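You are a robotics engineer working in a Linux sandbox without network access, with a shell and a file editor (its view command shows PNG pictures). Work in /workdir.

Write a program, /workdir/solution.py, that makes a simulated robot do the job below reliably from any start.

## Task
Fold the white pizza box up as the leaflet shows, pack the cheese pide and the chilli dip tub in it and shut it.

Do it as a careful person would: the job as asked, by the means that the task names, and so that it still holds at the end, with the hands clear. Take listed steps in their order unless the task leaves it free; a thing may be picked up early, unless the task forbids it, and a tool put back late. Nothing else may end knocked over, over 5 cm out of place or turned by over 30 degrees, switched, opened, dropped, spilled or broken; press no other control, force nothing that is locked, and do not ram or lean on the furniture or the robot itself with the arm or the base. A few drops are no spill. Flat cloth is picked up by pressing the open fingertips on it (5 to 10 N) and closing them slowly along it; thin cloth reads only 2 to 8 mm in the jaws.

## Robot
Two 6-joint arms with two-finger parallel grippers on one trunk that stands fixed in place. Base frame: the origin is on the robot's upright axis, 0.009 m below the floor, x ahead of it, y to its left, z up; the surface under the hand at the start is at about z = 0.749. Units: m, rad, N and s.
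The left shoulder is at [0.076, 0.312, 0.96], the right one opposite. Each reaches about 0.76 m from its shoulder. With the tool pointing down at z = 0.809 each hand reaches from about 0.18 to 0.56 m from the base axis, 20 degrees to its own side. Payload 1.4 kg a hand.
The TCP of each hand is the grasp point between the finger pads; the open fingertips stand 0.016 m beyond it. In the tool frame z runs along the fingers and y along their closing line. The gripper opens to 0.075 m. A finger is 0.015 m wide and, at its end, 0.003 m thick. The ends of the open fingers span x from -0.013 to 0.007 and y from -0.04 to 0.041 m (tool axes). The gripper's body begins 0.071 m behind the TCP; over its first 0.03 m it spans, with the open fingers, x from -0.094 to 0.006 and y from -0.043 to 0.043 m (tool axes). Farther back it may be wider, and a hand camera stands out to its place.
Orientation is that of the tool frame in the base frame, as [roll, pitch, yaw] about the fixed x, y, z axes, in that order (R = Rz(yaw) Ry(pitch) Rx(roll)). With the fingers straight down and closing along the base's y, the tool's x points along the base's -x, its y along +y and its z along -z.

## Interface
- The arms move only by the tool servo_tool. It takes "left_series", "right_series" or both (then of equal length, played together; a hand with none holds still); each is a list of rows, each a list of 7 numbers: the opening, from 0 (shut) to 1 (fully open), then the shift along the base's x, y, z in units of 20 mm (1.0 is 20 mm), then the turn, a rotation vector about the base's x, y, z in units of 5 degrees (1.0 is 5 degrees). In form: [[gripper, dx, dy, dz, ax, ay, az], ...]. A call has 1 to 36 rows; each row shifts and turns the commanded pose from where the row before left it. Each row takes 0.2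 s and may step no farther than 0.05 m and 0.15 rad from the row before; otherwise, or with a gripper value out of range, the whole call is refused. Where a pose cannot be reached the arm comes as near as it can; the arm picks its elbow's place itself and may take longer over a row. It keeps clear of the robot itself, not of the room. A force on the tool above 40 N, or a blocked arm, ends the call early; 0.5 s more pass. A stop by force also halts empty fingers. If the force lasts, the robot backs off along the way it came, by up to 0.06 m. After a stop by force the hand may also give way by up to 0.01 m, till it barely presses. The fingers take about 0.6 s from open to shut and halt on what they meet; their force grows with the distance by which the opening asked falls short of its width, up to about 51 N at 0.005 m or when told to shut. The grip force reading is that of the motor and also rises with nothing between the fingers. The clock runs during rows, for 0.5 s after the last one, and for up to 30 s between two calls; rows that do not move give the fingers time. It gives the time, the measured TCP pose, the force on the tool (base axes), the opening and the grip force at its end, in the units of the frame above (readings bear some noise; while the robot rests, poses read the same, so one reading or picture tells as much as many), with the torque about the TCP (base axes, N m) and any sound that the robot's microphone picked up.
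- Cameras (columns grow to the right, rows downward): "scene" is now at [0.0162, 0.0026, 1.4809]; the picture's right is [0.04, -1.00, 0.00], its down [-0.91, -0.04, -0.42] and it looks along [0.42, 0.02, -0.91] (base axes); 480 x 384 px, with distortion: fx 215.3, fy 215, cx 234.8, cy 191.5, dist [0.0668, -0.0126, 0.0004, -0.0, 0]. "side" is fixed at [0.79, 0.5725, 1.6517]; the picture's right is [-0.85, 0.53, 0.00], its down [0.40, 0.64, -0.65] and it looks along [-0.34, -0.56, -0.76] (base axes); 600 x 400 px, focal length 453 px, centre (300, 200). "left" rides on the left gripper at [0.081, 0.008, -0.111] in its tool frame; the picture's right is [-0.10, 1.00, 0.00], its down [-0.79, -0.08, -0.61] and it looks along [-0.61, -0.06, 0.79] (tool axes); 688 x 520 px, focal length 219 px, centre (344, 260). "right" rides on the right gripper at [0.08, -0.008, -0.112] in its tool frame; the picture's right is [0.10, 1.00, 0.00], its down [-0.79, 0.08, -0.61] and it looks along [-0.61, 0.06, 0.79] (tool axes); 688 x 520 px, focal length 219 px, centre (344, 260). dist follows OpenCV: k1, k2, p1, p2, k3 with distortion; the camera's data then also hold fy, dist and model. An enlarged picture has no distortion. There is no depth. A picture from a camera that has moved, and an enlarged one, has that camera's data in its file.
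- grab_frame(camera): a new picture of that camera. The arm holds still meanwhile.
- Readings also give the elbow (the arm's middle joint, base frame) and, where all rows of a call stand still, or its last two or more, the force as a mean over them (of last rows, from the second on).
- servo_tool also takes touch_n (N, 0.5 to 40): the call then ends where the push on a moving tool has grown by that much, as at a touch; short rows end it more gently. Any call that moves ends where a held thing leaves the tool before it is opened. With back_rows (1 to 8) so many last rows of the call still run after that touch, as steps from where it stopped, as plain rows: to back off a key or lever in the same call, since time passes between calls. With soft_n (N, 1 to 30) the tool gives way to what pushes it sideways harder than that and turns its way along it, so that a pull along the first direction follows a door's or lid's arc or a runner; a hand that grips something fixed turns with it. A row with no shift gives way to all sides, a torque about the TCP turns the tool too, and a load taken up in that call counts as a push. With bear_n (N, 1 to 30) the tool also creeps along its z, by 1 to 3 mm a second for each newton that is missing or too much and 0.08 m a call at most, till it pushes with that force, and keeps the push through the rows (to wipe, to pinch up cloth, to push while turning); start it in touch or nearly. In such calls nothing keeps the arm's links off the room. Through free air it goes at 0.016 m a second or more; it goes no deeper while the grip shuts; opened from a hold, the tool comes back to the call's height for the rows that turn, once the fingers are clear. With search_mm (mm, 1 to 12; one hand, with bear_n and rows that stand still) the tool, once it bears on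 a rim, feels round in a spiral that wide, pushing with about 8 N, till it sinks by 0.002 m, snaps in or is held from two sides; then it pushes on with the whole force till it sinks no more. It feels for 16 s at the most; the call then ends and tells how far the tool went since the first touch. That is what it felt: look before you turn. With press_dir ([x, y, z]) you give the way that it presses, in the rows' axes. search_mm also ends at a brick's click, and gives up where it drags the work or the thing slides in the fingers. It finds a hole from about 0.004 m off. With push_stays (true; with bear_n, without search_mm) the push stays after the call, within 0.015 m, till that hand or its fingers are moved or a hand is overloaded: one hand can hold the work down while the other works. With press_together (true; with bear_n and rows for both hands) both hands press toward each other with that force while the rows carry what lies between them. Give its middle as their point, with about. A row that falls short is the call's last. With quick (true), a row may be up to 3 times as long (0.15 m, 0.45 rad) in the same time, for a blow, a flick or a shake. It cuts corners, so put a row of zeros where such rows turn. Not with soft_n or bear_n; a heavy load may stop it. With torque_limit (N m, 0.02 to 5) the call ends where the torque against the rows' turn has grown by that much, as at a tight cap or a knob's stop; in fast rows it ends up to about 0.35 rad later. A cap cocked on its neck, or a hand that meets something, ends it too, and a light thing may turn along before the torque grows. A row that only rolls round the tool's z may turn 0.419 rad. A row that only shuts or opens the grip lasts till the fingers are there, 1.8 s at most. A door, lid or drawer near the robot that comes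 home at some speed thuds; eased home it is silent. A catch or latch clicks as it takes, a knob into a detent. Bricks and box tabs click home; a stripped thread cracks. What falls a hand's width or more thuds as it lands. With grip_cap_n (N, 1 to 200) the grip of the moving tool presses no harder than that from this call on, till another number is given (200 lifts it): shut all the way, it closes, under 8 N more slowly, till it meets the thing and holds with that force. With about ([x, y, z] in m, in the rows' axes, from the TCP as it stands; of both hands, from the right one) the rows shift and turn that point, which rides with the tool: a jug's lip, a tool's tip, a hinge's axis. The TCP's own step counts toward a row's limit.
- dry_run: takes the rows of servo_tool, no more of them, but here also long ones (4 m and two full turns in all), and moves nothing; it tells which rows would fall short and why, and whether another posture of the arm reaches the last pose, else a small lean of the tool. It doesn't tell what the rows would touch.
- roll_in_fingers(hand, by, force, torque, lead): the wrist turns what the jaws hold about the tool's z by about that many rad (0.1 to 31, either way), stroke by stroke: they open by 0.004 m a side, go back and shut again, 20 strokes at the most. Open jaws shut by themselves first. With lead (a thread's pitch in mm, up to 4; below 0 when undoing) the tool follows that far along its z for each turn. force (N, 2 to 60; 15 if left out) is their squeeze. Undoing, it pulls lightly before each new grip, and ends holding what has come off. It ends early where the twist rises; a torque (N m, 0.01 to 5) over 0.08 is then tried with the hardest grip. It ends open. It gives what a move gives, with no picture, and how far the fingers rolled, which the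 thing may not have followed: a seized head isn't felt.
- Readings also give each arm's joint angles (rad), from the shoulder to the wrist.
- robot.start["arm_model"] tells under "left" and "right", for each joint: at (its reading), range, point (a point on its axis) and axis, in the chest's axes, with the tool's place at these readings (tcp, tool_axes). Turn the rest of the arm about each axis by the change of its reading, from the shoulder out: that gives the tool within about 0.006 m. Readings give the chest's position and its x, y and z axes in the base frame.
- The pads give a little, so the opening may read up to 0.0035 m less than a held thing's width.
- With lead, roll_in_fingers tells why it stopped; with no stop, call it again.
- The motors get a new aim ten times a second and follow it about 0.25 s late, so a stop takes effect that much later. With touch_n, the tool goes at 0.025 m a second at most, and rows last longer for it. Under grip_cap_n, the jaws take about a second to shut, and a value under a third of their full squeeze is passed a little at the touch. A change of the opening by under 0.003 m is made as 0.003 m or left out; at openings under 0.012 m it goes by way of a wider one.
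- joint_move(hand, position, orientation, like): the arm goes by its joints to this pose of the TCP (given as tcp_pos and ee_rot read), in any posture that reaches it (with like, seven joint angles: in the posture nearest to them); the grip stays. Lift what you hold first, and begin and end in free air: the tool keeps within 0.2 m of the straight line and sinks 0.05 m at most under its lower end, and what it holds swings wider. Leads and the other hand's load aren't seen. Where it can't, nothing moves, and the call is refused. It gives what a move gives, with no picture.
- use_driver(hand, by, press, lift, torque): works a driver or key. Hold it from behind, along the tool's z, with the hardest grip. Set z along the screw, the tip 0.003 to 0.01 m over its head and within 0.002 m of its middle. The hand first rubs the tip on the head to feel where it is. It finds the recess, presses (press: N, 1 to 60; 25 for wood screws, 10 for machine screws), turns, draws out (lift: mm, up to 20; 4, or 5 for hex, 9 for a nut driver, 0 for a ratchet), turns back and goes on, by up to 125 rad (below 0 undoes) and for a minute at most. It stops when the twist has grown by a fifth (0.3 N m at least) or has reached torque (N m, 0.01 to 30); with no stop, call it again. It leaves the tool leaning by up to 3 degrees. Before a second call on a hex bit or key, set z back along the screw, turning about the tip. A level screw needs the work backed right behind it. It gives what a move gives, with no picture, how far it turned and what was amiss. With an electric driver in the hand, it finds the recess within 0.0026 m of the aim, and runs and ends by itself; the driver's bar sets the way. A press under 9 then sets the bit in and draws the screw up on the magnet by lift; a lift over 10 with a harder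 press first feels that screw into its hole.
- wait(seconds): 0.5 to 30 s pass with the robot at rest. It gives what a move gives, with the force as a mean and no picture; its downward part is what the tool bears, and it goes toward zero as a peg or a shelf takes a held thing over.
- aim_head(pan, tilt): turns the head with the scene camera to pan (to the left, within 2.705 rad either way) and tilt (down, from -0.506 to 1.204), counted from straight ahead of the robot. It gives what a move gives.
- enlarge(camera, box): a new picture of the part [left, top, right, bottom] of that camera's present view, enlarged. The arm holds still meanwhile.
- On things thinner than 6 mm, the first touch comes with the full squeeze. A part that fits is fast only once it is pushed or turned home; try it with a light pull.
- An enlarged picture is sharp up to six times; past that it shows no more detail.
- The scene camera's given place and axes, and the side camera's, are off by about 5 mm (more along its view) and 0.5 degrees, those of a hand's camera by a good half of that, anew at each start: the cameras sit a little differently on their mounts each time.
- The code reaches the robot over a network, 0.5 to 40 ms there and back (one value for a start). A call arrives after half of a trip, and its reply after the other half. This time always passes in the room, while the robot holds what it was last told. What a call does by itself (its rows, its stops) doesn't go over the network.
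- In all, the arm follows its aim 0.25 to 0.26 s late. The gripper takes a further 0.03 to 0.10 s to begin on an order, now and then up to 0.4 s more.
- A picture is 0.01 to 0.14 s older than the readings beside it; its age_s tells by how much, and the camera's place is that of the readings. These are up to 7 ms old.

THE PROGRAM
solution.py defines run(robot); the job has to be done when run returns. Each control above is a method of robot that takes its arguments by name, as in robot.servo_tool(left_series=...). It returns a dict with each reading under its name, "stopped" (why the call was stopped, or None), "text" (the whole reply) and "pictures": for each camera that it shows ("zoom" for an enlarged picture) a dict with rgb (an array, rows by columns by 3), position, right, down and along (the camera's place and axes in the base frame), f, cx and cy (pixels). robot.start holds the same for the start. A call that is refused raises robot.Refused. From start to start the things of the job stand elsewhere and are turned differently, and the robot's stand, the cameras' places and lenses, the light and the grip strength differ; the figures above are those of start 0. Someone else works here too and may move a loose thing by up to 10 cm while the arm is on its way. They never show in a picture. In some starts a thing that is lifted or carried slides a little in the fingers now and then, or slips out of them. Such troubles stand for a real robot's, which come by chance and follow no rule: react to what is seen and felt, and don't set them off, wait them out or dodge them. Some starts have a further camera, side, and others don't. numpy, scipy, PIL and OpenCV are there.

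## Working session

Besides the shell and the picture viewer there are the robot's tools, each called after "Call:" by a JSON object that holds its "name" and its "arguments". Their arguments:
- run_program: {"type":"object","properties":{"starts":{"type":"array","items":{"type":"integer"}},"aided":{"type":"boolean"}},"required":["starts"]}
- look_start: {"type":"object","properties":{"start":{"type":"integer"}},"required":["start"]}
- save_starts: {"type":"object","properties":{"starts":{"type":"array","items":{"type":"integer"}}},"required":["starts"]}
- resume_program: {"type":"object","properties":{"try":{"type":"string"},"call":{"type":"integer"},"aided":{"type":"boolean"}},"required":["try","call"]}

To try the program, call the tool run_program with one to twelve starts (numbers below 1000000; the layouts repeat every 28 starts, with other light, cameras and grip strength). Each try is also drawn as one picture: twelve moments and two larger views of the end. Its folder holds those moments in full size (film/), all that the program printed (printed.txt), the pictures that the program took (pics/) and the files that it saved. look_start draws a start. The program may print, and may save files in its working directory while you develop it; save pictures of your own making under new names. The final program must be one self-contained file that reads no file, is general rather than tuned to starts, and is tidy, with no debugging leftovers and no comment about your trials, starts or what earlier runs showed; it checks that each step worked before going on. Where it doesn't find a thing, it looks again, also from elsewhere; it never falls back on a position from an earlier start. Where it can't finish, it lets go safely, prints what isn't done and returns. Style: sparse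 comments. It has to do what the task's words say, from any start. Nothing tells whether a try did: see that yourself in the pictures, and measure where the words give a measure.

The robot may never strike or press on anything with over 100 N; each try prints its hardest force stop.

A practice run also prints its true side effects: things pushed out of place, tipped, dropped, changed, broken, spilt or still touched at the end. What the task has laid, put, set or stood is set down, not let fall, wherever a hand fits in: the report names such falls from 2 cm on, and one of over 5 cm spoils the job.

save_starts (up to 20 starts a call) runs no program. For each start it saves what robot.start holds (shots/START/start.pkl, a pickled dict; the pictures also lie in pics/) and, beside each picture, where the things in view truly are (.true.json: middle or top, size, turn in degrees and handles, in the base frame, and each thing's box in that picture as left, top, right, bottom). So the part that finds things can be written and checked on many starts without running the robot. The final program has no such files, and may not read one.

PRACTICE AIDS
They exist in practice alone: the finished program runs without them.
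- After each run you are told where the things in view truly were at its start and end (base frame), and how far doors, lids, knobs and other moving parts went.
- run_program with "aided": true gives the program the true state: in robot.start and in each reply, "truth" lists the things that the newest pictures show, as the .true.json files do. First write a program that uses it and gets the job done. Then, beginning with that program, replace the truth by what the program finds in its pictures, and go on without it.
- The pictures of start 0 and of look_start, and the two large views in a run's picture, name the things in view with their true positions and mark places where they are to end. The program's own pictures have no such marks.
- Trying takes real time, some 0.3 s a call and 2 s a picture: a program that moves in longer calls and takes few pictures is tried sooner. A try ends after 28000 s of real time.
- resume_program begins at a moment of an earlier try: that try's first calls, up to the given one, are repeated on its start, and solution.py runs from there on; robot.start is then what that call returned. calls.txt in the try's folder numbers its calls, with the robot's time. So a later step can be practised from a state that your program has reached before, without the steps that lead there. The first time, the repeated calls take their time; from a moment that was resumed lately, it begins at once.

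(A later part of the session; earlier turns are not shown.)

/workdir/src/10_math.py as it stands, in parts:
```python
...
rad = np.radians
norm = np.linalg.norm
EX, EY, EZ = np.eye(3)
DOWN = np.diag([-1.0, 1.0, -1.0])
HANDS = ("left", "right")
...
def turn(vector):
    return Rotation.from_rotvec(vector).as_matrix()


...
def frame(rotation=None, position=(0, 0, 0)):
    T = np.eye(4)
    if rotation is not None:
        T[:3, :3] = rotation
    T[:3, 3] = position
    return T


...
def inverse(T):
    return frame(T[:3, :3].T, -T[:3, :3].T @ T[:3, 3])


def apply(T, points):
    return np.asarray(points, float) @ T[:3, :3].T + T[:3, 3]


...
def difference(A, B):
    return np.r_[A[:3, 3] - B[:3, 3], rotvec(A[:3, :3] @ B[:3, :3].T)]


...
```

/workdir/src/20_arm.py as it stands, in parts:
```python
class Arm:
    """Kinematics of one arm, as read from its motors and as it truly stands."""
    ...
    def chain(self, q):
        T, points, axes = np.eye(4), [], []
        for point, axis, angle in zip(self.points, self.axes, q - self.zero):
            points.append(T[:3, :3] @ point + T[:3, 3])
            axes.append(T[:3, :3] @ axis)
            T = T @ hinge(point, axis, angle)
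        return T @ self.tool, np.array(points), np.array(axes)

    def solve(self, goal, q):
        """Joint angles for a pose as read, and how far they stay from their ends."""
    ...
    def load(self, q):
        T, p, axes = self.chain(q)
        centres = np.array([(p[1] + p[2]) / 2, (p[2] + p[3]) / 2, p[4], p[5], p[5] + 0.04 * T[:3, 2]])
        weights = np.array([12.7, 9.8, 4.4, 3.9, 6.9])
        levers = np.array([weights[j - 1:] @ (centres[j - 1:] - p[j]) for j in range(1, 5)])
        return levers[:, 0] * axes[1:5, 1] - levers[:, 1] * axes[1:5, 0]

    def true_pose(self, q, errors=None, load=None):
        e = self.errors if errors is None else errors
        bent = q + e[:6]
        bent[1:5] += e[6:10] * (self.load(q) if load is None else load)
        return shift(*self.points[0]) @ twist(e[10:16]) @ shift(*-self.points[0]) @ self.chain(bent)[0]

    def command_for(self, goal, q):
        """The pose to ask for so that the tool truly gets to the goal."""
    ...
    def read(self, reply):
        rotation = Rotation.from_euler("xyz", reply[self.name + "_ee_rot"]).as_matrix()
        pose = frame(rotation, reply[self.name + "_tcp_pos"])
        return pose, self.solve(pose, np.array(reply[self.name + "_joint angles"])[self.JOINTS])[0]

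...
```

```bash
cd /workdir; cat > tools/fric.py <<'E'
import pickle
for f in('10_math','20_arm'): exec(open(f'src/{f}.py').read())
np.set_printoptions(precision=1,suppress=True,linewidth=160)
for s in(13,19,22):
    st,c,B,obs=pickle.load(open(f'exp/fit{s}.pkl','rb'))
    for h in HANDS:
        A=Arm(st,h);E=[];Q=[];X=[]
        for _,r,p,cmd,f in [o for o in obs if o[0]==h]:
            T,q=A.read(r);qc=A.solve(frame(cmd[1],cmd[0]),q)[0];E.append(qc-q);Q.append(q);X.append(difference(frame(cmd[1],cmd[0]),T))
        E=np.array(E)[1:]*1000;S=np.sign(np.diff(Q,axis=0));X=np.array(X)*1000
        print(s,h,'lag',np.median(E*S,0),'sd',(E*S).std(0),'xyz',np.median(abs(X),0)[:3],abs(X).max(0)[:3])
E
python3 tools/fric.py
cat > exp/rig1.py <<'E'
import pickle
np.set_printoptions(precision=4,suppress=True,linewidth=160)
LOG=open('log.txt','w')
def log(*a): print(*a,file=LOG,flush=True)
SHORT={'right side':'RS','left side':'LS','right front ear':'RF','left front ear':'LF','right back ear':'RB','left back ear':'LB','front wall':'FW','wall top':'WT','inner wall':'IW','back wall':'BW','lid':'LID','right lid wing':'RW','left lid wing':'LW','lid flap':'FL'}
def proj(p,P):
    d=np.atleast_2d(P)-p['position'];z=d@p['along'];x=d@p['right']/z;y=d@p['down']/z
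    if 'dist' in p:
        k=p['dist'];r2=x*x+y*y;s=1+k[0]*r2+k[1]*r2*r2+k[4]*r2**3
        x,y=x*s,y*s
    return np.c_[p['cx']+p['f']*x,p['cy']+p.get('fy',p['f'])*y]
class Rig:
    def __init__(s,robot):
        s.robot=robot;s.r=robot.start;s.arm={h:Arm(s.r,h) for h in HANDS}
        s.cmd={h:s.arm[h].read(s.r)[0] for h in HANDS};s.g={h:min(1,s.r[h+'_finger_gap']/.075) for h in HANDS}
        c=[t for t in s.r['truth'] if t['name']=='white pizza box'][0]['centre']
        for n in(13,19,22):
            E,cc,B=pickle.load(open(f'/workdir/exp/cal{n}.pkl','rb'))
            if norm(cc[:2]-c[:2])<.003: break
        for h in HANDS: s.arm[h].errors=E[h]
        s.B=frame(B,cc);s.goal={h:s.pose(h) for h in HANDS};s.pt={h:np.array([0,0,.016]) for h in HANDS}
    def pose(s,h): return inverse(s.B)@s.arm[h].true_pose(s.arm[h].read(s.r)[1])
    def at(s,h): return apply(s.pose(h),s.pt[h])
    def rows(s,h,way,v,w):
        out=[];q=s.arm[h].read(s.r)[1]
        for x in way:
            R=s.goal[h][:3,:3] if len(x)<2 or x[1] is None else x[1];g1=s.g[h] if len(x)<3 else x[2]
            G=frame(R,np.array(x[0])/1000-R@s.pt[h]);s.goal[h]=G
            C,q,m=s.arm[h].command_for(s.B@G,q);d=difference(C,s.cmd[h])
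            n=max(1,int(np.ceil(norm(d[:3])/(v*.2))),int(np.ceil(norm(d[3:])/(w*.2))))
            for i in range(n): out.append([float(np.clip(s.g[h]+(g1-s.g[h])*(i+1)/n,0,1)),*map(float,d[:3]/n/.02),*map(float,d[3:]/n/rad(5))])
            s.cmd[h]=C;s.g[h]=g1
        return out
    def go(s,v=.15,w=.6,left=None,right=None,**kw):
        S={h:s.rows(h,x,v,w) for h,x in(('left',left),('right',right)) if x}
        n=max(map(len,S.values()))
        for h in S: S[h]+=[[s.g[h],0,0,0,0,0,0]]*(n-len(S[h]))
        for i in range(0,n,36):
            s.r=s.robot.servo_tool(**{h+'_series':x[i:i+36] for h,x in S.items()},**kw)
            extra=[l for l in s.r['text'].split('\n') if not l.startswith(('left_','right_','chest','head','time_s','left joints allow','right joints allow','stops so'))]
            if extra: log('   !!',extra)
            if s.r['stopped']:
                for h in S: s.cmd[h]=s.arm[h].read(s.r)[0]
                return False
        return True
    def zoom(s,cam,P,half):
        P=apply(s.B,np.array(P)/1000);p=s.robot.start['pictures'][cam];u,v=proj(p,P)[0];k=half/1000*p['f']/norm(P-p['position'])
        r=s.robot.enlarge(camera=cam,box=[int(u-k*1.25),int(v-k),int(u+k*1.25),int(v+k)]);return r
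    def look(s,*c):
        for k in c or('side','scene'): s.robot.grab_frame(camera=k)
    def st(s,h,tag=''):
        T={t['name']:t for t in s.r['truth']};b=T.get('white pizza box')
        a=' '.join(f"{SHORT[n[16:]]}={t['now']:.0f}" for n,t in T.items() if 'now' in t and abs(t['now'])>.5)
        if b:
            d=apply(inverse(s.B),b['centre'])*1000-[0,0,1.5]
            if norm(d)>1.5 or b['tilt']: a+=f" box {np.round(d)} {b['yaw']} {b['tilt']}"
        log(tag,h[0],np.round(1000*s.at(h),1),'e',np.round(1000*(s.at(h)-apply(s.goal[h],s.pt[h]))).astype(int),'F',np.round(np.array(s.r[h+'_ft_force'])@s.B[:3,:3]).astype(int),a)
R0=turn(EZ*rad(90))@DOWN
E
cat src/10_math.py src/20_arm.py exp/rig1.py - > solution.py <<'E'
def run(robot):
    b=Rig(robot)
    Rr=turn(EY*rad(25))@R0;b.pt['right']=np.array([0,-.039,.016])
    b.go(left=[((-70,0,40),R0,0)],right=[((172,-30,30),Rr,1)])
    b.go(left=[((-70,0,-25),)],right=[((172,-30,-8),)],v=.05)
    b.look();b.st('left');b.st('right')
    for x in(168,164,160,156):
        b.go(right=[((x,-30,-1),)]);b.st('right','in')
    for a in range(10,61,10):
        b.go(right=[((121.5+35*np.cos(rad(a)),-30,1+38*np.sin(rad(a))),)],v=.03);b.st('right',f'arc{a}')
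    b.zoom('side',(150,0,20),70);b.look('right','scene')
    for x,z in((135,25),(125,25),(115,25),(105,25),(95,22),(90,15)):
        b.go(right=[((170,-30,8),)],v=.05);b.st('right','free')
        b.go(right=[((140,-30,15),),((x,-30,25),),((x,-30,z),)],v=.05);b.st('right','push')
        b.go(right=[((140,-30,25),)],v=.05)
    b.go(right=[((170,-30,8),)],v=.05);b.st('right','free')
    for i in range(1,5):
        b.r=robot.wait(seconds=2**i);b.st('right','w')
E
```

```text
13 left lag [ 1.7  0.5  3.9 -0.1  4.7  2.8] sd [ 3.5  8.5 14.9 11.   3.5  4.3] xyz [1.  1.3 1.6] [3.4 3.9 9.7]
13 right lag [ 2.5  6.6 -1.4 -1.7  3.7  3.4] sd [ 3.3 10.4 17.  12.4  4.7  4.1] xyz [1.3 0.9 2.4] [3.3 3.3 7.8]
19 left lag [1.7 6.3 3.5 2.4 3.8 4.7] sd [ 4.3 10.8 18.8 11.7  3.2  5. ] xyz [2.  0.9 1.6] [4.1 2.3 7.8]
19 right lag [ 2.1  2.5 -2.   1.1  3.7  4.5] sd [3.8 7.2 9.1 6.7 3.8 3.9] xyz [0.8 0.9 1.7] [3.  5.8 5.2]
22 left lag [ -45.9 -200.9 -634.4 -461.7  -43.4  284.2] sd [217.8 332.8 814.1 810.6 628.2 799.5] xyz [93.  48.2 26.2] [224.6  75.4  34.2]
22 right lag [0.3 2.5 1.9 6.1 2.4 3.7] sd [ 4.4 25.4 49.6 29.5  6.8  3.8] xyz [2.4 1.3 2. ] [5.4 3.6 7.9]
```

Call:
{"name": "run_program", "arguments": {"starts": [19], "aided": true}}

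```text
start 19: the program ran to its end; ended at 78 s after 40 calls; force stops 0; side effects: st box is still touched; picture: runs/009_start19/film.png
truly, at the start (base frame, m): white pizza box middle [0.42, 0.006, 0.742], turned -110.0 degrees; cheese pide middle [0.479, 0.305, 0.758], turned -33.0 degrees; white pizza box inside top [0.422, 0.005, 0.744], turned -110.0 degrees; chilli dip tub middle [0.444, -0.301, 0.757], turned -154.0 degrees; pide board middle [0.479, 0.305, 0.744], turned -121.0 degrees; white pizza box left front ear middle [0.377, 0.174, 0.742], turned to -0.0 degrees (shut 90.0, open 0.0); white pizza box right back ear middle [0.46, -0.161, 0.742], turned to 0.0 degrees (shut 90.0, open 0.0); white pizza box right side middle [0.372, -0.13, 0.742], turned to 0.0 degrees (shut 90.0, open 0.0)
truly, at the end (base frame, m): white pizza box middle [0.42, 0.006, 0.742], turned -110.0 degrees; cheese pide middle [0.479, 0.305, 0.758], turned -33.0 degrees; white pizza box inside top [0.422, 0.005, 0.744], turned -110.0 degrees; chilli dip tub middle [0.444, -0.301, 0.757], turned -154.0 degrees; white pizza box right side middle [0.372, -0.13, 0.742], turned to 0.0 degrees (shut 90.0, open 0.0); white pizza box right front ear middle [0.281, -0.097, 0.742], turned to -0.0 degrees (shut 90.0, open 0.0); white pizza box left side middle [0.469, 0.142, 0.742], turned to 0.0 degrees (shut 90.0, open 0.0); white pizza box back wall middle [0.509, -0.026, 0.742], turned to 0.0 degrees (shut 90.0, open 0.0); white pizza box front wall middle [0.331, 0.037, 0.742], turned to -0.0 degrees (shut 90.0, open 0.0); white pizza box left back ear middle [0.557, 0.11, 0.742], turned to 0.0 degrees (shut 90.0, open 0.0); white pizza box left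 front ear middle [0.377, 0.174, 0.742], turned to -0.0 degrees (shut 90.0, open 0.0); white pizza box right back ear middle [0.46, -0.161, 0.742], turned to 0.0 degrees (shut 90.0, open 0.0); white pizza box wall top middle [0.307, 0.046, 0.742], turned to -0.0 degrees (shut 90.0, open 0.0); white pizza box inner wall middle [0.283, 0.055, 0.742], turned to -0.0 degrees (shut 90.0, open 0.0); white pizza box lid middle [0.593, -0.056, 0.742], turned to -0.0 degrees (shut 90.0, open 0.0); white pizza box left lid wing middle [0.641, 0.069, 0.742], turned to 0.0 degrees (shut 90.0, open 0.0)
truly, parts that move: white pizza box left front ear turns from 90 (shut) to 0 (open) degrees: -0 at the start, -0 to -0 on the way, -0 at the end; white pizza box right back ear turns from 90 (shut) to 0 (open) degrees: 0 at the start, 0 to 0 on the way, 0 at the end; white pizza box right side turns from 90 (shut) to 0 (open) degrees: 0 at the start, 0 to 0 on the way, 0 at the end; white pizza box left side turns from 90 (shut) to 0 (open) degrees: 0 at the start, 0 to 0 on the way, 0 at the end; white pizza box right front ear turns from 90 (shut) to 0 (open) degrees: -0 at the start, -0 to -0 on the way, -0 at the end; white pizza box front wall turns from 90 (shut) to 0 (open) degrees: -0 at the start, -0 to -0 on the way, -0 at the end; white pizza box back wall turns from 90 (shut) to 0 (open) degrees: -0 at the start, -0 to -0 on the way, 0 at the end; white pizza box left back ear turns from 90 (shut) to 0 (open) degrees: 0 at the start, 0 to 0 on the way, 0 at the end
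```

```bash
cd /workdir; tools/lg
```

```text
 l [-69.9 1.9 0.1] e [ 0 2 25] F [-1 -3 9] 
 r [171.2 -29. -0.3] e [-1 1 8] F [2 0 8] 
in r [169.3 -30.8 0.5] e [ 1 -1 1] F [ 0 -1 0] 
in r [165.8 -31.9 0.3] e [ 2 -2 1] F [ 2 -1 1] 
in r [165.7 -31.8 -0.2] e [ 6 -2 1] F [ 3 -1 2] 
in r [165.3 -32.1 -0.2] e [ 9 -2 1] F [4 0 2] 
arc10 r [165.3 -34.6 1.7] e [ 9 -5 -6] F [ 1 1 -1] 
arc20 r [157.3 -30.5 9.7] e [ 3 -1 -4] F [-1 0 0] 
arc30 r [154.8 -30.1 15.2] e [ 3 0 -5] F [-1 0 -1] 
arc40 r [150.7 -29.3 20.8] e [ 2 1 -5] F [ 0 0 -2] 
arc50 r [146.3 -30. 26.3] e [ 2 0 -4] F [ 0 0 -2] 
arc60 r [142.2 -29.1 30.5] e [ 3 1 -3] F [0 1 0] 
free r [168.7 -30.1 9.5] e [-1 0 2] F [ 0 -1 1] 
push r [135.1 -33.3 21.6] e [ 0 -3 -3] F [1 0 0] 
free r [169.8 -29.6 7.7] e [0 0 0] F [0 0 0] 
push r [124. -32.3 26.3] e [-1 -2 1] F [1 0 0] 
free r [169.5 -31.3 8.8] e [ 0 -1 1] F [-1 4 -1] 
push r [114.8 -30.6 26.8] e [ 0 -1 2] F [1 0 0] 
free r [169.3 -31.7 8.5] e [-1 -2 1] F [0 0 0] 
push r [104.2 -30.6 27.5] e [-1 -1 2] F [1 0 0] 
free r [171. -32.5 7.2] e [ 1 -2 -1] F [-1 0 -2] 
push r [ 94.8 -32.8 22.9] e [ 0 -3 1] F [ 2 -2 0] 
free r [169.2 -31.1 7.7] e [-1 -1 0] F [-1 1 0] 
push r [ 89.3 -30.8 17.3] e [-1 -1 2] F [2 0 0] 
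free r [169.1 -32.7 8.1] e [-1 -3 0] F [-2 2 0] 
w r [169.4 -32.6 7.9] e [-1 -3 0] F [ 0 2 -1] 
w r [169.4 -32.6 7.9] e [-1 -3 0] F [-1 1 -1] 
w r [169.4 -32.6 7.9] e [-1 -3 0] F [-1 1 0] 
w r [169.4 -32.6 8. ] e [-1 -3 0] F [-1 0 0] 
```

```bash
cd /workdir; cat src/10_math.py src/20_arm.py exp/rig1.py - > solution.py <<'E'
def run(robot):
    b=Rig(robot)
    b.pt['right']=np.array([0,-.039,.016])
    b.go(left=[((-70,0,40),R0,0)],right=[((172,-30,30),R0,1)])
    b.go(left=[((-70,0,-40),)],v=.05);b.look()
    for over in(10,20):
      for tilt in(8,25,45,60):
        Rr=turn(EY*rad(tilt))@R0
        b.go(right=[((172,-30,30),Rr,1)])
        b.go(right=[((170,-30,-6),)],v=.05)
        b.go(right=[((169,-30,-1),),((166-over,-30,-1),)],v=.02);b.st('right',f'--t{tilt} o{over}')
        for z in(7,13,20):
            b.go(right=[((166-over,-30,z),)],v=.03);b.st('right')
        if over==20: b.zoom('scene',(165,-30,10),45)
        b.go(right=[((175,-30,20),)],v=.05);b.st('right','off')
E
```

```text
(no output)
```

Call:
{"name": "run_program", "arguments": {"starts": [19], "aided": true}}

```text
start 19: the program ran to its end; ended at 73 s after 64 calls; force stops 0; side effects: st box is still touched; picture: runs/010_start19/film.png
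truly, at the start (base frame, m): white pizza box middle [0.42, 0.006, 0.742], turned -110.0 degrees; cheese pide middle [0.479, 0.305, 0.758], turned -33.0 degrees; white pizza box inside top [0.422, 0.005, 0.744], turned -110.0 degrees; chilli dip tub middle [0.444, -0.301, 0.757], turned -154.0 degrees; pide board middle [0.479, 0.305, 0.744], turned -121.0 degrees; white pizza box left front ear middle [0.377, 0.174, 0.742], turned to -0.0 degrees (shut 90.0, open 0.0); white pizza box right back ear middle [0.46, -0.161, 0.742], turned to 0.0 degrees (shut 90.0, open 0.0); white pizza box right side middle [0.372, -0.13, 0.742], turned to 0.0 degrees (shut 90.0, open 0.0)
truly, at the end (base frame, m): white pizza box middle [0.424, 0.015, 0.742], turned -112.0 degrees; cheese pide middle [0.479, 0.305, 0.758], turned -33.0 degrees; white pizza box inside top [0.426, 0.015, 0.744], turned -112.0 degrees; chilli dip tub middle [0.444, -0.301, 0.757], turned -154.0 degrees; white pizza box right side middle [0.371, -0.119, 0.742], turned to 0.0 degrees (shut 90.0, open 0.0); white pizza box left side middle [0.478, 0.149, 0.742], turned to 0.0 degrees (shut 90.0, open 0.0); white pizza box right front ear middle [0.281, -0.083, 0.742], turned to 0.0 degrees (shut 90.0, open 0.0); white pizza box back wall middle [0.512, -0.02, 0.742], turned to 0.0 degrees (shut 90.0, open 0.0); white pizza box front wall middle [0.337, 0.05, 0.742], turned to 0.0 degrees (shut 90.0, open 0.0); white pizza box left back ear middle [0.565, 0.114, 0.742], turned to 0.0 degrees (shut 90.0, open 0.0); white pizza box left front ear middle [0.388, 0.185, 0.742], turned to 0.0 degrees (shut 90.0, open 0.0); white pizza box right back ear middle [0.458, -0.153, 0.742], turned to 0.0 degrees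 (shut 90.0, open 0.0); white pizza box wall top middle [0.313, 0.06, 0.742], turned to -0.0 degrees (shut 90.0, open 0.0); white pizza box inner wall middle [0.289, 0.069, 0.742], turned to -0.0 degrees (shut 90.0, open 0.0); white pizza box lid middle [0.595, -0.053, 0.742], turned to -0.0 degrees (shut 90.0, open 0.0); white pizza box left lid wing middle [0.647, 0.071, 0.742], turned to 0.0 degrees (shut 90.0, open 0.0)
truly, parts that move: white pizza box left front ear turns from 90 (shut) to 0 (open) degrees: -0 at the start, -0 to -0 on the way, 0 at the end; white pizza box right back ear turns from 90 (shut) to 0 (open) degrees: 0 at the start, 0 to 0 on the way, 0 at the end; white pizza box right side turns from 90 (shut) to 0 (open) degrees: 0 at the start, 0 to 1.4 on the way, 0 at the end; white pizza box right front ear turns from 90 (shut) to 0 (open) degrees: -0 at the start, -0 to -0 on the way, 0 at the end; white pizza box left side turns from 90 (shut) to 0 (open) degrees: 0 at the start, 0 to 0 on the way, 0 at the end; white pizza box back wall turns from 90 (shut) to 0 (open) degrees: -0 at the start, -0 to -0 on the way, 0 at the end; white pizza box front wall turns from 90 (shut) to 0 (open) degrees: -0 at the start, -0 to -0 on the way, 0 at the end; white pizza box left back ear turns from 90 (shut) to 0 (open) degrees: 0 at the start, 0 to 0 on the way, 0 at the end
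```

```bash
cd /workdir; tools/lg
```

```text
--t8 o10 r [165.3 -29.4 -0.5] e [9 1 1] F [ 3 -1 0] 
 r [165.3 -30.2 1.8] e [ 9 0 -5] F [ 1 0 -2] RS=1
 r [160.4 -30.1 9.6] e [ 4 0 -3] F [ 0 0 -1] RS=1
 r [158.9 -30.1 16.5] e [ 3 0 -3] F [-1 0 -1] RS=1
off r [174.8 -30.5 18.3] e [ 0 -1 -2] F [-2 2 0] RS=1
--t25 o10 r [165.4 -29.8 0.1] e [9 0 1] F [ 4 -1 3] 
 r [165.1 -29.7 3.1] e [ 9 0 -4] F [ 1 0 -1] 
 r [158.4 -28.2 10.7] e [ 2 2 -2] F [-1 2 0] 
 r [157.6 -28.6 17.8] e [ 2 1 -2] F [ 0 1 -1] 
off r [174. -30.5 18.1] e [-1 -1 -2] F [0 0 0] 
--t45 o10 r [164.1 -31.8 0.4] e [ 8 -2 1] F [ 8 -1 6] 
 r [164.2 -35.6 2. ] e [ 8 -6 -5] F [ 1 1 -1] 
 r [158.9 -31.4 9.5] e [ 3 -1 -3] F [ 1 0 -1] 
 r [158.1 -30.1 17.5] e [ 2 0 -2] F [-2 1 -2] 
off r [174.5 -30.6 18.2] e [ 0 -1 -2] F [-1 1 0] 
--t60 o10 r [162. -31.7 0.4] e [ 6 -2 1] F [9 0 5] box [-2. -0. -0.] -110.0 0
 r [162.2 -32.9 1.2] e [ 6 -3 -6] F [4 1 0] box [-2. -0. -0.] -110.0 0
 r [157.6 -29.2 10.2] e [ 2 1 -3] F [ 0 -1 -1] box [-2. -0. -0.] -110.0 0
 r [156.9 -28.6 17.8] e [ 1 1 -2] F [ 0 0 -1] box [-2. -0. -0.] -110.0 0
off r [174.9 -29.5 16.1] e [ 0 1 -4] F [-2 0 -3] box [-2. -0. -0.] -110.0 0
--t8 o20 r [162.1 -30.6 -0.5] e [16 -1 0] F [ 5 -2 2] box [-2. -0. -0.] -110.0 0
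 r [161.7 -30.4 0.5] e [16 0 -6] F [ 2 1 -1] RS=1 box [-2. -0. -0.] -110.0 0
 r [154.4 -29. 10. ] e [ 8 1 -3] F [1 1 0] RS=1 box [-2. -0. -0.] -110.0 0
 r [149.7 -28.3 14.9] e [ 4 2 -5] F [-1 0 -2] RS=1 box [-2. -0. -0.] -110.0 0
off r [176.4 -30. 17.2] e [ 1 0 -3] F [-1 1 -2] RS=1 box [-2. -0. -0.] -110.0 0
--t25 o20 r [162.4 -30.3 -0. ] e [16 0 1] F [ 7 -3 6] RS=1 box [-2. -0. -0.] -110.0 0
 r [162.3 -30.2 0.5] e [16 0 -7] F [3 1 1] RS=1 box [-2. -0. -0.] -110.0 0
 r [162.6 -31.7 3.1] e [ 17 -2 -10] F [ 2 0 -1] RS=1 box [-2. -0. -0.] -110.0 0
 r [149.8 -28.7 14.6] e [ 4 1 -5] F [-1 1 -2] RS=1 box [-2. -0. -0.] -110.0 0
off r [174.8 -29.4 17.8] e [ 0 1 -2] F [-1 2 0] RS=1 box [-2. -0. -0.] -110.0 0
--t45 o20 r [155.3 -29.9 0.3] e [9 0 1] F [ 8 -2 6] box [-9. 1. -0.] -111.0 0
 r [155.6 -34.5 1.2] e [10 -5 -6] F [ 2 2 -1] box [-9. 1. -0.] -111.0 0
 r [147.7 -32.4 8.8] e [ 2 -2 -4] F [0 0 0] box [-9. 1. -0.] -111.0 0
 r [147.3 -29.9 15.6] e [ 1 0 -4] F [ 0 0 -1] box [-9. 1. -0.] -111.0 0
off r [174.8 -28.8 16.4] e [ 0 1 -4] F [-1 1 -2] box [-9. 1. -0.] -111.0 0
--t60 o20 r [153.2 -31. 0.4] e [ 7 -1 1] F [ 9 -1 6] box [-10. 0. -0.] -112.0 0
 r [153. -35.7 1.1] e [ 7 -6 -6] F [4 0 2] box [-10. 0. -0.] -112.0 0
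 r [149.7 -32.2 7.9] e [ 4 -2 -5] F [1 1 0] box [-10. 0. -0.] -112.0 0
 r [148.4 -28.8 16.1] e [ 2 1 -4] F [ 0 0 -2] box [-10. 0. -0.] -112.0 0
off r [173.7 -29.3 15.6] e [-1 1 -4] F [-1 1 -1] box [-10. 0. -0.] -112.0 0
```

```bash
cd /workdir; cat > tools/kp.py <<'E'
import pickle
for f in('10_math','20_arm'): exec(open(f'src/{f}.py').read())
np.set_printoptions(precision=2,suppress=True,linewidth=160)
for s in(13,19):
    st,c,B,obs=pickle.load(open(f'exp/fit{s}.pkl','rb'))
    for h in HANDS:
        A=Arm(st,h);E=[];U=[]
        for _,r,p,cmd,f in [o for o in obs if o[0]==h]:
            T,q=A.read(r);qc=A.solve(frame(cmd[1],cmd[0]),q)[0];E.append(qc-q)
            _,P,X=A.chain(q);U.append(-(np.cross(X,T[:3,3]-P)@r[h+'_ft_force']+X@r[h+'_wrist_torque']))
        E=np.array(E);U=np.array(U);k=abs(E).max(1)<.025;E=E[k];U=U[k]
        print(s,h,(E*U).sum(0)/(E*E).sum(0),[round(np.corrcoef(E[:,i],U[:,i])[0,1],2).item() for i in range(6)],U.std(0))
E
python3 tools/kp.py
python3 - <<'E'
s=open('exp/rig1.py').read()
s=s.replace("C,q,m=s.arm[h].command_for(s.B@G,q);d=","""C,q,m=s.arm[h].command_for(s.B@G,q)
            if len(x)>3:
                T,P,X=s.arm[h].chain(q);C=s.arm[h].chain(q+np.cross(X,apply(T,s.pt[h])-P)@(s.B[:3,:3]@np.array(x[3]))/KP)[0]
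            d=""").replace("s.g[h] if len(x)<3 else x[2]","s.g[h] if len(x)<3 or x[2] is None else x[2]")
s=s.replace("        log(tag,h[0]","""        T,q=s.arm[h].read(s.r);_,P,X=s.arm[h].chain(q)
        print(*(s.arm[h].solve(s.cmd[h],q)[0]-q),*-(np.cross(X,T[:3,3]-P)@s.r[h+'_ft_force']+X@s.r[h+'_wrist_torque']),file=open('kp.txt','a'))
        log(tag,h[0]""")
s+="KP=np.array([80,80,80,10,10,10.])\n"
open('exp/rig1.py','w').write(s)
E
cat src/10_math.py src/20_arm.py exp/rig1.py - > solution.py <<'E'
def run(robot):
    b=Rig(robot)
    b.pt['right']=np.array([0,-.039,.016])
    b.go(left=[((-30,0,40),R0,0)],right=[((172,0,30),R0,1)])
    b.go(left=[((-30,0,1),),((-30,0,1),None,None,(0,0,-22))],v=.05);b.look();b.st('left')
    for N in(5,9,13):
      for tilt in(8,30):
        Rr=turn(EY*rad(tilt))@R0
        b.go(right=[((172,0,30),Rr,1)])
        b.go(right=[((171,0,0),Rr,1,(0,0,-3))],v=.05)
        b.go(right=[((169,0,0),),((165,0,0),Rr,1,(-N,0,-.5))],left=[((-30,0,1),None,None,(N/2,0,-22))],v=.03);b.st('right',f'--t{tilt} N{N}')
        for z,f in((0,1),(0,2),(3,3),(8,3),(14,3)):
            b.go(right=[((165,0,z),Rr,1,(-N,0,f))],v=.03);b.st('right')
        b.go(right=[((175,0,12),)],left=[((-30,0,1),None,None,(0,0,-22))],v=.05);b.st('right','off')
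        if [t for t in b.r['truth'] if t['name'].endswith('right side')][0]['now']>8: break
      else: continue
      break
    for x,z in((150,20),(135,25),(125,25),(115,25),(105,25),(95,22),(90,15)):
        b.go(right=[((170,0,4),turn(EY*rad(30))@R0)],v=.05);b.st('right','free')
        b.go(right=[((155,0,8),),((x,0,25),),((x,0,z),)],v=.05);b.st('right','push')
        b.go(right=[((150,0,20),)],v=.05)
    b.go(right=[((170,0,8),)],v=.05);b.st('right','free')
    for i in range(1,5):
        b.r=robot.wait(seconds=2**i);b.st('right','w')
E
```

```text
13 left [-15.23   5.54  12.15  -9.26   6.64   5.1 ] [-0.15, 0.13, 0.51, -0.51, 0.3, 0.45] [0.28 0.28 0.41 0.29 0.12 0.05]
13 right [ 34.99 -10.34   5.59   2.58  -1.21   0.93] [0.53, -0.31, 0.54, -0.3, -0.15, 0.07] [0.24 0.25 0.35 0.26 0.08 0.04]
19 left [ 25.97 -11.57  15.9  -22.02  -0.15  -1.87] [0.3, -0.43, 0.16, -0.37, 0.0, -0.37] [0.26 0.25 0.46 0.36 0.11 0.04]
19 right [-5.63 -3.06 -1.67 11.16  2.71  1.43] [0.2, -0.2, -0.08, 0.21, -0.05, 0.31] [0.19 0.27 0.45 0.36 0.09 0.04]
```

Call:
{"name": "run_program", "arguments": {"starts": [19], "aided": true}}

```text
start 19: the program ran to its end; ended at 140 s after 84 calls; force stops 0; side effects: st box is still touched; picture: runs/011_start19/film.png
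truly, at the start (base frame, m): white pizza box middle [0.42, 0.006, 0.742], turned -110.0 degrees; cheese pide middle [0.479, 0.305, 0.758], turned -33.0 degrees; white pizza box inside top [0.422, 0.005, 0.744], turned -110.0 degrees; chilli dip tub middle [0.444, -0.301, 0.757], turned -154.0 degrees; pide board middle [0.479, 0.305, 0.744], turned -121.0 degrees; white pizza box left front ear middle [0.377, 0.174, 0.742], turned to -0.0 degrees (shut 90.0, open 0.0); white pizza box right back ear middle [0.46, -0.161, 0.742], turned to 0.0 degrees (shut 90.0, open 0.0); white pizza box right side middle [0.372, -0.13, 0.742], turned to 0.0 degrees (shut 90.0, open 0.0)
truly, at the end (base frame, m): white pizza box middle [0.42, 0.006, 0.742], turned -110.0 degrees; cheese pide middle [0.479, 0.305, 0.758], turned -33.0 degrees; white pizza box inside top [0.422, 0.006, 0.744], turned -110.0 degrees; chilli dip tub middle [0.444, -0.301, 0.757], turned -154.0 degrees; white pizza box right side middle [0.372, -0.13, 0.742], turned to 0.2 degrees (shut 90.0, open 0.0); white pizza box right front ear middle [0.281, -0.097, 0.742], turned to 0.2 degrees (shut 90.0, open 0.0); white pizza box front wall middle [0.331, 0.038, 0.742], turned to 0.0 degrees (shut 90.0, open 0.0); white pizza box back wall middle [0.509, -0.025, 0.742], turned to 0.0 degrees (shut 90.0, open 0.0); white pizza box right back ear middle [0.46, -0.161, 0.742], turned to 0.4 degrees (shut 90.0, open 0.0); white pizza box left side middle [0.468, 0.142, 0.742], turned to 0.1 degrees (shut 90.0, open 0.0); white pizza box wall top middle [0.307, 0.047, 0.742], turned to -0.0 degrees (shut 90.0, open 0.0); white pizza box left back ear middle [0.557, 0.11, 0.742], turned to 0.0 degrees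 (shut 90.0, open 0.0); white pizza box inner wall middle [0.283, 0.055, 0.742], turned to -0.0 degrees (shut 90.0, open 0.0); white pizza box left front ear middle [0.377, 0.174, 0.742], turned to 0.0 degrees (shut 90.0, open 0.0); white pizza box lid middle [0.593, -0.055, 0.742], turned to -0.0 degrees (shut 90.0, open 0.0); white pizza box right lid wing middle [0.55, -0.182, 0.742], turned to -0.0 degrees (shut 90.0, open 0.0)
truly, parts that move: white pizza box left front ear turns from 90 (shut) to 0 (open) degrees: -0 at the start, -0 to -0 on the way, 0 at the end; white pizza box right back ear turns from 90 (shut) to 0 (open) degrees: 0 at the start, 0 to 0.4 on the way, 0.4 at the end; white pizza box right side turns from 90 (shut) to 0 (open) degrees: 0 at the start, 0 to 5.7 on the way, 0.2 at the end; white pizza box right front ear turns from 90 (shut) to 0 (open) degrees: -0 at the start, -0 to 0.2 on the way, 0.2 at the end; white pizza box back wall turns from 90 (shut) to 0 (open) degrees: -0 at the start, -0 to -0 on the way, 0 at the end; white pizza box front wall turns from 90 (shut) to 0 (open) degrees: -0 at the start, -0 to -0 on the way, 0 at the end; white pizza box left side turns from 90 (shut) to 0 (open) degrees: 0 at the start, 0 to 0.1 on the way, 0.1 at the end; white pizza box wall top turns from 90 (shut) to 0 (open) degrees: -0 at the start, -0 to -0 on the way, -0 at the end
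```

```bash
cd /workdir; tools/lg; python3 -c "
import numpy as np,glob
a=np.loadtxt(sorted(glob.glob('runs/*/kp.txt'))[-1]);E,U=a[:,:6],a[:,6:]
print((E*U).sum(0)/(E*E).sum(0),[round(np.corrcoef(E[:,i],U[:,i])[0,1],2).item() for i in range(6)],U.std(0))"
```

```text
 l [-30.8 0.1 -2.3] e [-1 0 -3] F [ 1 1 22] 
--t8 N5 r [132.2 11.3 6.5] e [-33 11 7] F [-2 3 0] 
 r [131.7 10.6 6.6] e [-33 11 7] F [0 0 0] 
 r [130.5 11.4 7.1] e [-35 11 7] F [-1 1 -1] 
 r [130.3 10.7 10.8] e [-35 11 8] F [-2 2 -1] 
 r [130.4 12.6 17. ] e [-35 13 9] F [ 1 -3 0] 
 r [131.2 9.9 21.5] e [-34 10 7] F [ 0 1 -1] 
off r [171.9 0.6 14.1] e [-3 1 2] F [-1 0 0] 
--t30 N5 r [143.5 9.8 11.6] e [-22 10 12] F [ 1 3 -2] 
 r [140.7 8.5 12.6] e [-24 9 13] F [ 0 -1 0] 
 r [139.5 8.8 13.9] e [-25 9 14] F [ 1 -3 0] 
 r [135.9 11.3 21.3] e [-29 11 18] F [ 1 -3 0] 
 r [136.7 9. 25. ] e [-28 9 17] F [ 0 0 -1] 
 r [137.3 10.1 30. ] e [-28 10 16] F [-1 3 -2] 
off r [174. 1. 14.1] e [-1 1 2] F [ 2 -3 0] 
 !! ['right hand out of reach, approached as far as the arm can: row 12 (row 12: the arm would meet the other arm; short by 0.004 m and 0.017 rad)']
--t8 N9 r [162.8 1.8 1.2] e [-2 2 1] F [7 1 0] 
 r [162.9 1.8 1.3] e [-2 2 1] F [ 8 0 -1] 
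 !! ['right hand out of reach, approached as far as the arm can: row 1 (row 1: the arm would meet the other arm; short by 0.003 m and 0.0 rad)']
 r [162.9 1.8 1.2] e [-2 2 1] F [ 7 1 -1] 
 r [162.8 1.8 1.7] e [-2 2 -1] F [ 7 -1 -1] RS=1
 r [162.7 2. 5.5] e [-2 2 -2] F [ 6 0 -2] RS=6
 r [122.7 14.6 26.1] e [-42 15 12] F [ 0 1 -1] 
off r [185. -1.1 9.1] e [10 -1 -3] F [-1 1 0] 
--t30 N9 r [137.4 12. 14.2] e [-28 12 14] F [-1 1 2] 
 r [135.4 12.2 15.8] e [-30 12 16] F [ 1 1 -1] 
 r [133. 13.9 19.3] e [-32 14 19] F [-1 0 0] 
 r [130.2 14. 25.3] e [-35 14 22] F [ 0 0 -1] 
 r [130.3 13.4 29.7] e [-35 13 22] F [ 0 1 -1] 
 r [130.9 12.7 36.6] e [-34 13 23] F [ 0 -1 -1] 
off r [184.6 -0.7 8.4] e [10 -1 -4] F [-2 1 1] 
 !! ['right hand out of reach, approached as far as the arm can: row 14 (row 14: the arm would meet the other arm; short by 0.005 m and 0.017 rad)']
--t8 N13 r [163.2 0.9 1.1] e [-2 1 1] F [6 1 0] 
 !! ['right hand out of reach, approached as far as the arm can: row 1 (row 1: the arm would meet the other arm; short by 0.004 m and 0.0 rad)']
 r [163.3 1. 1.1] e [-2 1 1] F [6 1 0] 
 r [163.3 1. 1.1] e [-2 1 1] F [ 6 0 -1] 
 !! ['right hand out of reach, approached as far as the arm can: row 1 (row 1: the arm would meet the other arm; short by 0.005 m and 0.0 rad)']
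 r [163.3 1. 1.1] e [-2 1 -2] F [6 0 0] 
 !! ['right hand out of reach, approached as far as the arm can: row 1 (row 1: the arm would meet the other arm; short by 0.005 m and 0.0 rad)']
 r [163.3 1. 1.1] e [-2 1 -7] F [6 1 0] 
 !! ['right hand out of reach, approached as far as the arm can: row 1 (row 1: the arm would meet the other arm; short by 0.006 m and 0.0 rad)']
 r [163.3 1. 1.1] e [ -2 1 -13] F [6 1 0] 
off r [172.2 2.2 -1.5] e [ -3 2 -14] F [-7 -1 10] 
--t30 N13 r [163.7 7.9 1.6] e [-1 8 2] F [ 7 -2 8] 
 r [163.5 7.9 1.7] e [-1 8 2] F [ 7 -2 7] 
 r [163.5 7.9 1.9] e [-1 8 2] F [6 0 4] 
 r [163.5 8. 2.2] e [-2 8 -1] F [6 1 3] 
 r [151.7 6.8 9.2] e [-13 7 1] F [1 1 0] 
 r [145.8 12.1 18.9] e [-19 12 5] F [ 0 0 -3] 
off r [185.6 3.6 -1.5] e [ 11 4 -13] F [-4 -1 7] 
free r [185.2 3.5 -2.1] e [15 4 -6] F [ 2 -3 17] 
push r [182.2 1.7 -0.7] e [ 32 2 -21] F [ 2 -1 7] 
free r [185.1 3.5 -1.7] e [15 3 -6] F [-2 -1 15] 
push r [180.9 0.9 -0.3] e [ 46 1 -25] F [4 1 6] 
free r [184.7 3.4 -1.4] e [15 3 -5] F [-1 1 14] 
push r [170.8 -3.8 -0.6] e [ 46 -4 -26] F [ 3 -2 7] 
free r [175.4 -1.4 -1.9] e [ 5 -1 -6] F [-4 -1 12] 
push r [165. -6.8 -0.4] e [ 50 -7 -25] F [ 5 -2 7] 
free r [170.8 -4.1 -1.6] e [ 1 -4 -6] F [-4 -2 13] 
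push r [164.9 -7.2 -0.3] e [ 60 -7 -25] F [7 0 9] 
free r [171.1 -3.9 -1.6] e [ 1 -4 -6] F [-6 -2 13] 
push r [164.2 -7. -0.6] e [ 69 -7 -23] F [ 8 0 13] 
free r [171.1 -3.8 -1.6] e [ 1 -4 -6] F [-6 -1 9] 
push r [163.5 -7.4 -1. ] e [ 74 -7 -16] F [10 -1 15] 
free r [171.8 -3.9 -1.4] e [ 2 -4 -9] F [-5 0 12] 
w r [171.8 -3.8 -1.3] e [ 2 -4 -9] F [-6 -1 9] 
w r [171.8 -3.8 -1.3] e [ 2 -4 -9] F [-6 0 9] 
w r [171.8 -3.8 -1.3] e [ 2 -4 -9] F [-5 1 10] 
w r [171.8 -3.8 -1.3] e [ 2 -4 -9] F [-6 0 9] 
[ 18.16493116 -15.47248686  36.91073965   6.03182116   5.94458392
   0.75467428] [0.62, 0.1, 0.82, 0.8, 0.81, 0.35] [1.07485666 2.15373036 1.6070792  0.66007708 0.78588667 0.25828011]
```

```bash
cd /workdir; cat >> exp/rig1.py <<'E'
def ori(cam,lean=0,toward=0):
    return turn(rad(lean)*np.array([-np.sin(rad(toward)),np.cos(rad(toward)),0]))@turn(EZ*rad(cam-180))@DOWN
E
cat src/10_math.py src/20_arm.py exp/rig1.py - > solution.py <<'E'
def run(robot):
    b=Rig(robot)
    b.pt['left']=np.array([0,.003,.016])
    R=ori(180,0,-90);X=-30
    b.go(right=[((90,0,40),ori(-45,15,-45),0)],left=[((X,-171,30),R,0)])
    b.go(right=[((90,0,1),),((90,0,0),None,None,(0,0,-18))],left=[((X,-170,-7),)],v=.05);b.look();b.st('right');b.st('left')
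    b.go(left=[((X,-168,-2),),((X,-150,-2),)],v=.02);b.st('left')
    for a in(4,8,12,16,20,25,30,40):
        b.go(left=[((X,-71.5-76*np.cos(rad(a)),85*np.sin(rad(a))),)],v=.03);b.st('left',a)
    b.zoom('side',(0,-120,20),120)
    for a in(40,60,75,90,105,120,140):
        b.go(left=[((X,-150,8),ori(180,20,-90)),((X,-175,6),)],v=.05);b.st('left','free')
        b.go(left=[((X,-71.5-70*np.cos(rad(k)),70*np.sin(rad(k))),ori(180,20-k/4,-90)) for k in np.linspace(6,a,8)],v=.05);b.st('left','push')
        b.go(left=[((X,-71.5-70*np.cos(rad(k)),70*np.sin(rad(k))),ori(180,20-k/4,-90)) for k in np.linspace(a,6,8)],v=.05)
    b.st('left','free')
    for i in range(1,5):
        b.r=robot.wait(seconds=2**i);b.st('left','w')
    b.zoom('side',(0,-120,20),120)
E
```

```text
(no output)
```

Call:
{"name": "run_program", "arguments": {"starts": [13], "aided": true}}

```text
start 13: the program ran to its end; ended at 99 s after 40 calls; force stops 1, the hardest at 43 N; side effects: none; picture: runs/012_start13/film.png
truly, at the start (base frame, m): white pizza box middle [0.422, 0.026, 0.735], turned -95.0 degrees; cheese pide middle [0.441, 0.345, 0.751], turned 36.0 degrees; white pizza box inside top [0.423, 0.026, 0.737], turned -95.0 degrees; chilli dip tub middle [0.448, -0.213, 0.75], turned -39.0 degrees; white pizza box right front ear middle [0.312, -0.109, 0.735], turned to -0.0 degrees (shut 90.0, open 0.0); white pizza box left front ear middle [0.338, 0.178, 0.735], turned to -0.0 degrees (shut 90.0, open 0.0); white pizza box left side middle [0.435, 0.17, 0.735], turned to 0.0 degrees (shut 90.0, open 0.0); white pizza box right side middle [0.408, -0.118, 0.735], turned to 0.0 degrees (shut 90.0, open 0.0); white pizza box front wall middle [0.328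, 0.035, 0.735], turned to -0.0 degrees (shut 90.0, open 0.0); white pizza box wall top middle [0.302, 0.037, 0.735], turned to -0.0 degrees (shut 90.0, open 0.0); white pizza box inner wall middle [0.277, 0.039, 0.735], turned to -0.0 degrees (shut 90.0, open 0.0); white pizza box left back ear middle [0.528, 0.161, 0.735], turned to 0.0 degrees (shut 90.0, open 0.0); white pizza box right back ear middle [0.502, -0.126, 0.735], turned to 0.0 degrees (shut 90.0, open 0.0); pide board middle [0.441, 0.345, 0.737], turned -52.0 degrees; white pizza box back wall middle [0.515, 0.018, 0.735], turned to -0.0 degrees (shut 90.0, open 0.0); white pizza box left lid wing middle [0.619, 0.143, 0.735], turned to 0.0 degrees (shut 90.0, open 0.0)
truly, at the end (base frame, m): white pizza box middle [0.441, 0.023, 0.735], turned -97.0 degrees; cheese pide middle [0.441, 0.345, 0.751], turned 36.0 degrees; white pizza box inside top [0.442, 0.022, 0.737], turned -97.0 degrees; chilli dip tub middle [0.448, -0.213, 0.75], turned -39.0 degrees; white pizza box right side middle [0.424, -0.121, 0.735], turned to 0.0 degrees (shut 90.0, open 0.0); white pizza box right front ear middle [0.328, -0.109, 0.735], turned to 0.0 degrees (shut 90.0, open 0.0); white pizza box front wall middle [0.347, 0.033, 0.735], turned to -0.0 degrees (shut 90.0, open 0.0); white pizza box right back ear middle [0.517, -0.131, 0.735], turned to 0.0 degrees (shut 90.0, open 0.0); white pizza box wall top middle [0.321, 0.036, 0.735], turned to -0.0 degrees (shut 90.0, open 0.0); white pizza box back wall middle [0.534, 0.012, 0.735], turned to 0.0 degrees (shut 90.0, open 0.0); white pizza box inner wall middle [0.296, 0.039, 0.735], turned to 0.0 degrees (shut 90.0, open 0.0); white pizza box right lid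 wing middle [0.61, -0.132, 0.735], turned to 0.0 degrees (shut 90.0, open 0.0); white pizza box lid middle [0.623, 0.002, 0.735], turned to -0.0 degrees (shut 90.0, open 0.0); white pizza box left side middle [0.457, 0.166, 0.735], turned to 0.0 degrees (shut 90.0, open 0.0); white pizza box left front ear middle [0.361, 0.177, 0.735], turned to 0.0 degrees (shut 90.0, open 0.0); white pizza box left back ear middle [0.55, 0.155, 0.735], turned to 0.0 degrees (shut 90.0, open 0.0)
truly, parts that move: white pizza box right front ear turns from 90 (shut) to 0 (open) degrees: -0 at the start, -0 to -0 on the way, 0 at the end; white pizza box left front ear turns from 90 (shut) to 0 (open) degrees: -0 at the start, -0 to -0 on the way, 0 at the end; white pizza box left side turns from 90 (shut) to 0 (open) degrees: 0 at the start, 0 to 0 on the way, 0 at the end; white pizza box right side turns from 90 (shut) to 0 (open) degrees: 0 at the start, 0 to 0 on the way, 0 at the end; white pizza box front wall turns from 90 (shut) to 0 (open) degrees: -0 at the start, -0 to 0.4 on the way, -0 at the end; white pizza box wall top turns from 90 (shut) to 0 (open) degrees: -0 at the start, -0 to -0 on the way, -0 at the end; white pizza box inner wall turns from 90 (shut) to 0 (open) degrees: -0 at the start, -0 to -0 on the way, 0 at the end; white pizza box left back ear turns from 90 (shut) to 0 (open) degrees: 0 at the start, 0 to 0 on the way, 0 at the end
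```

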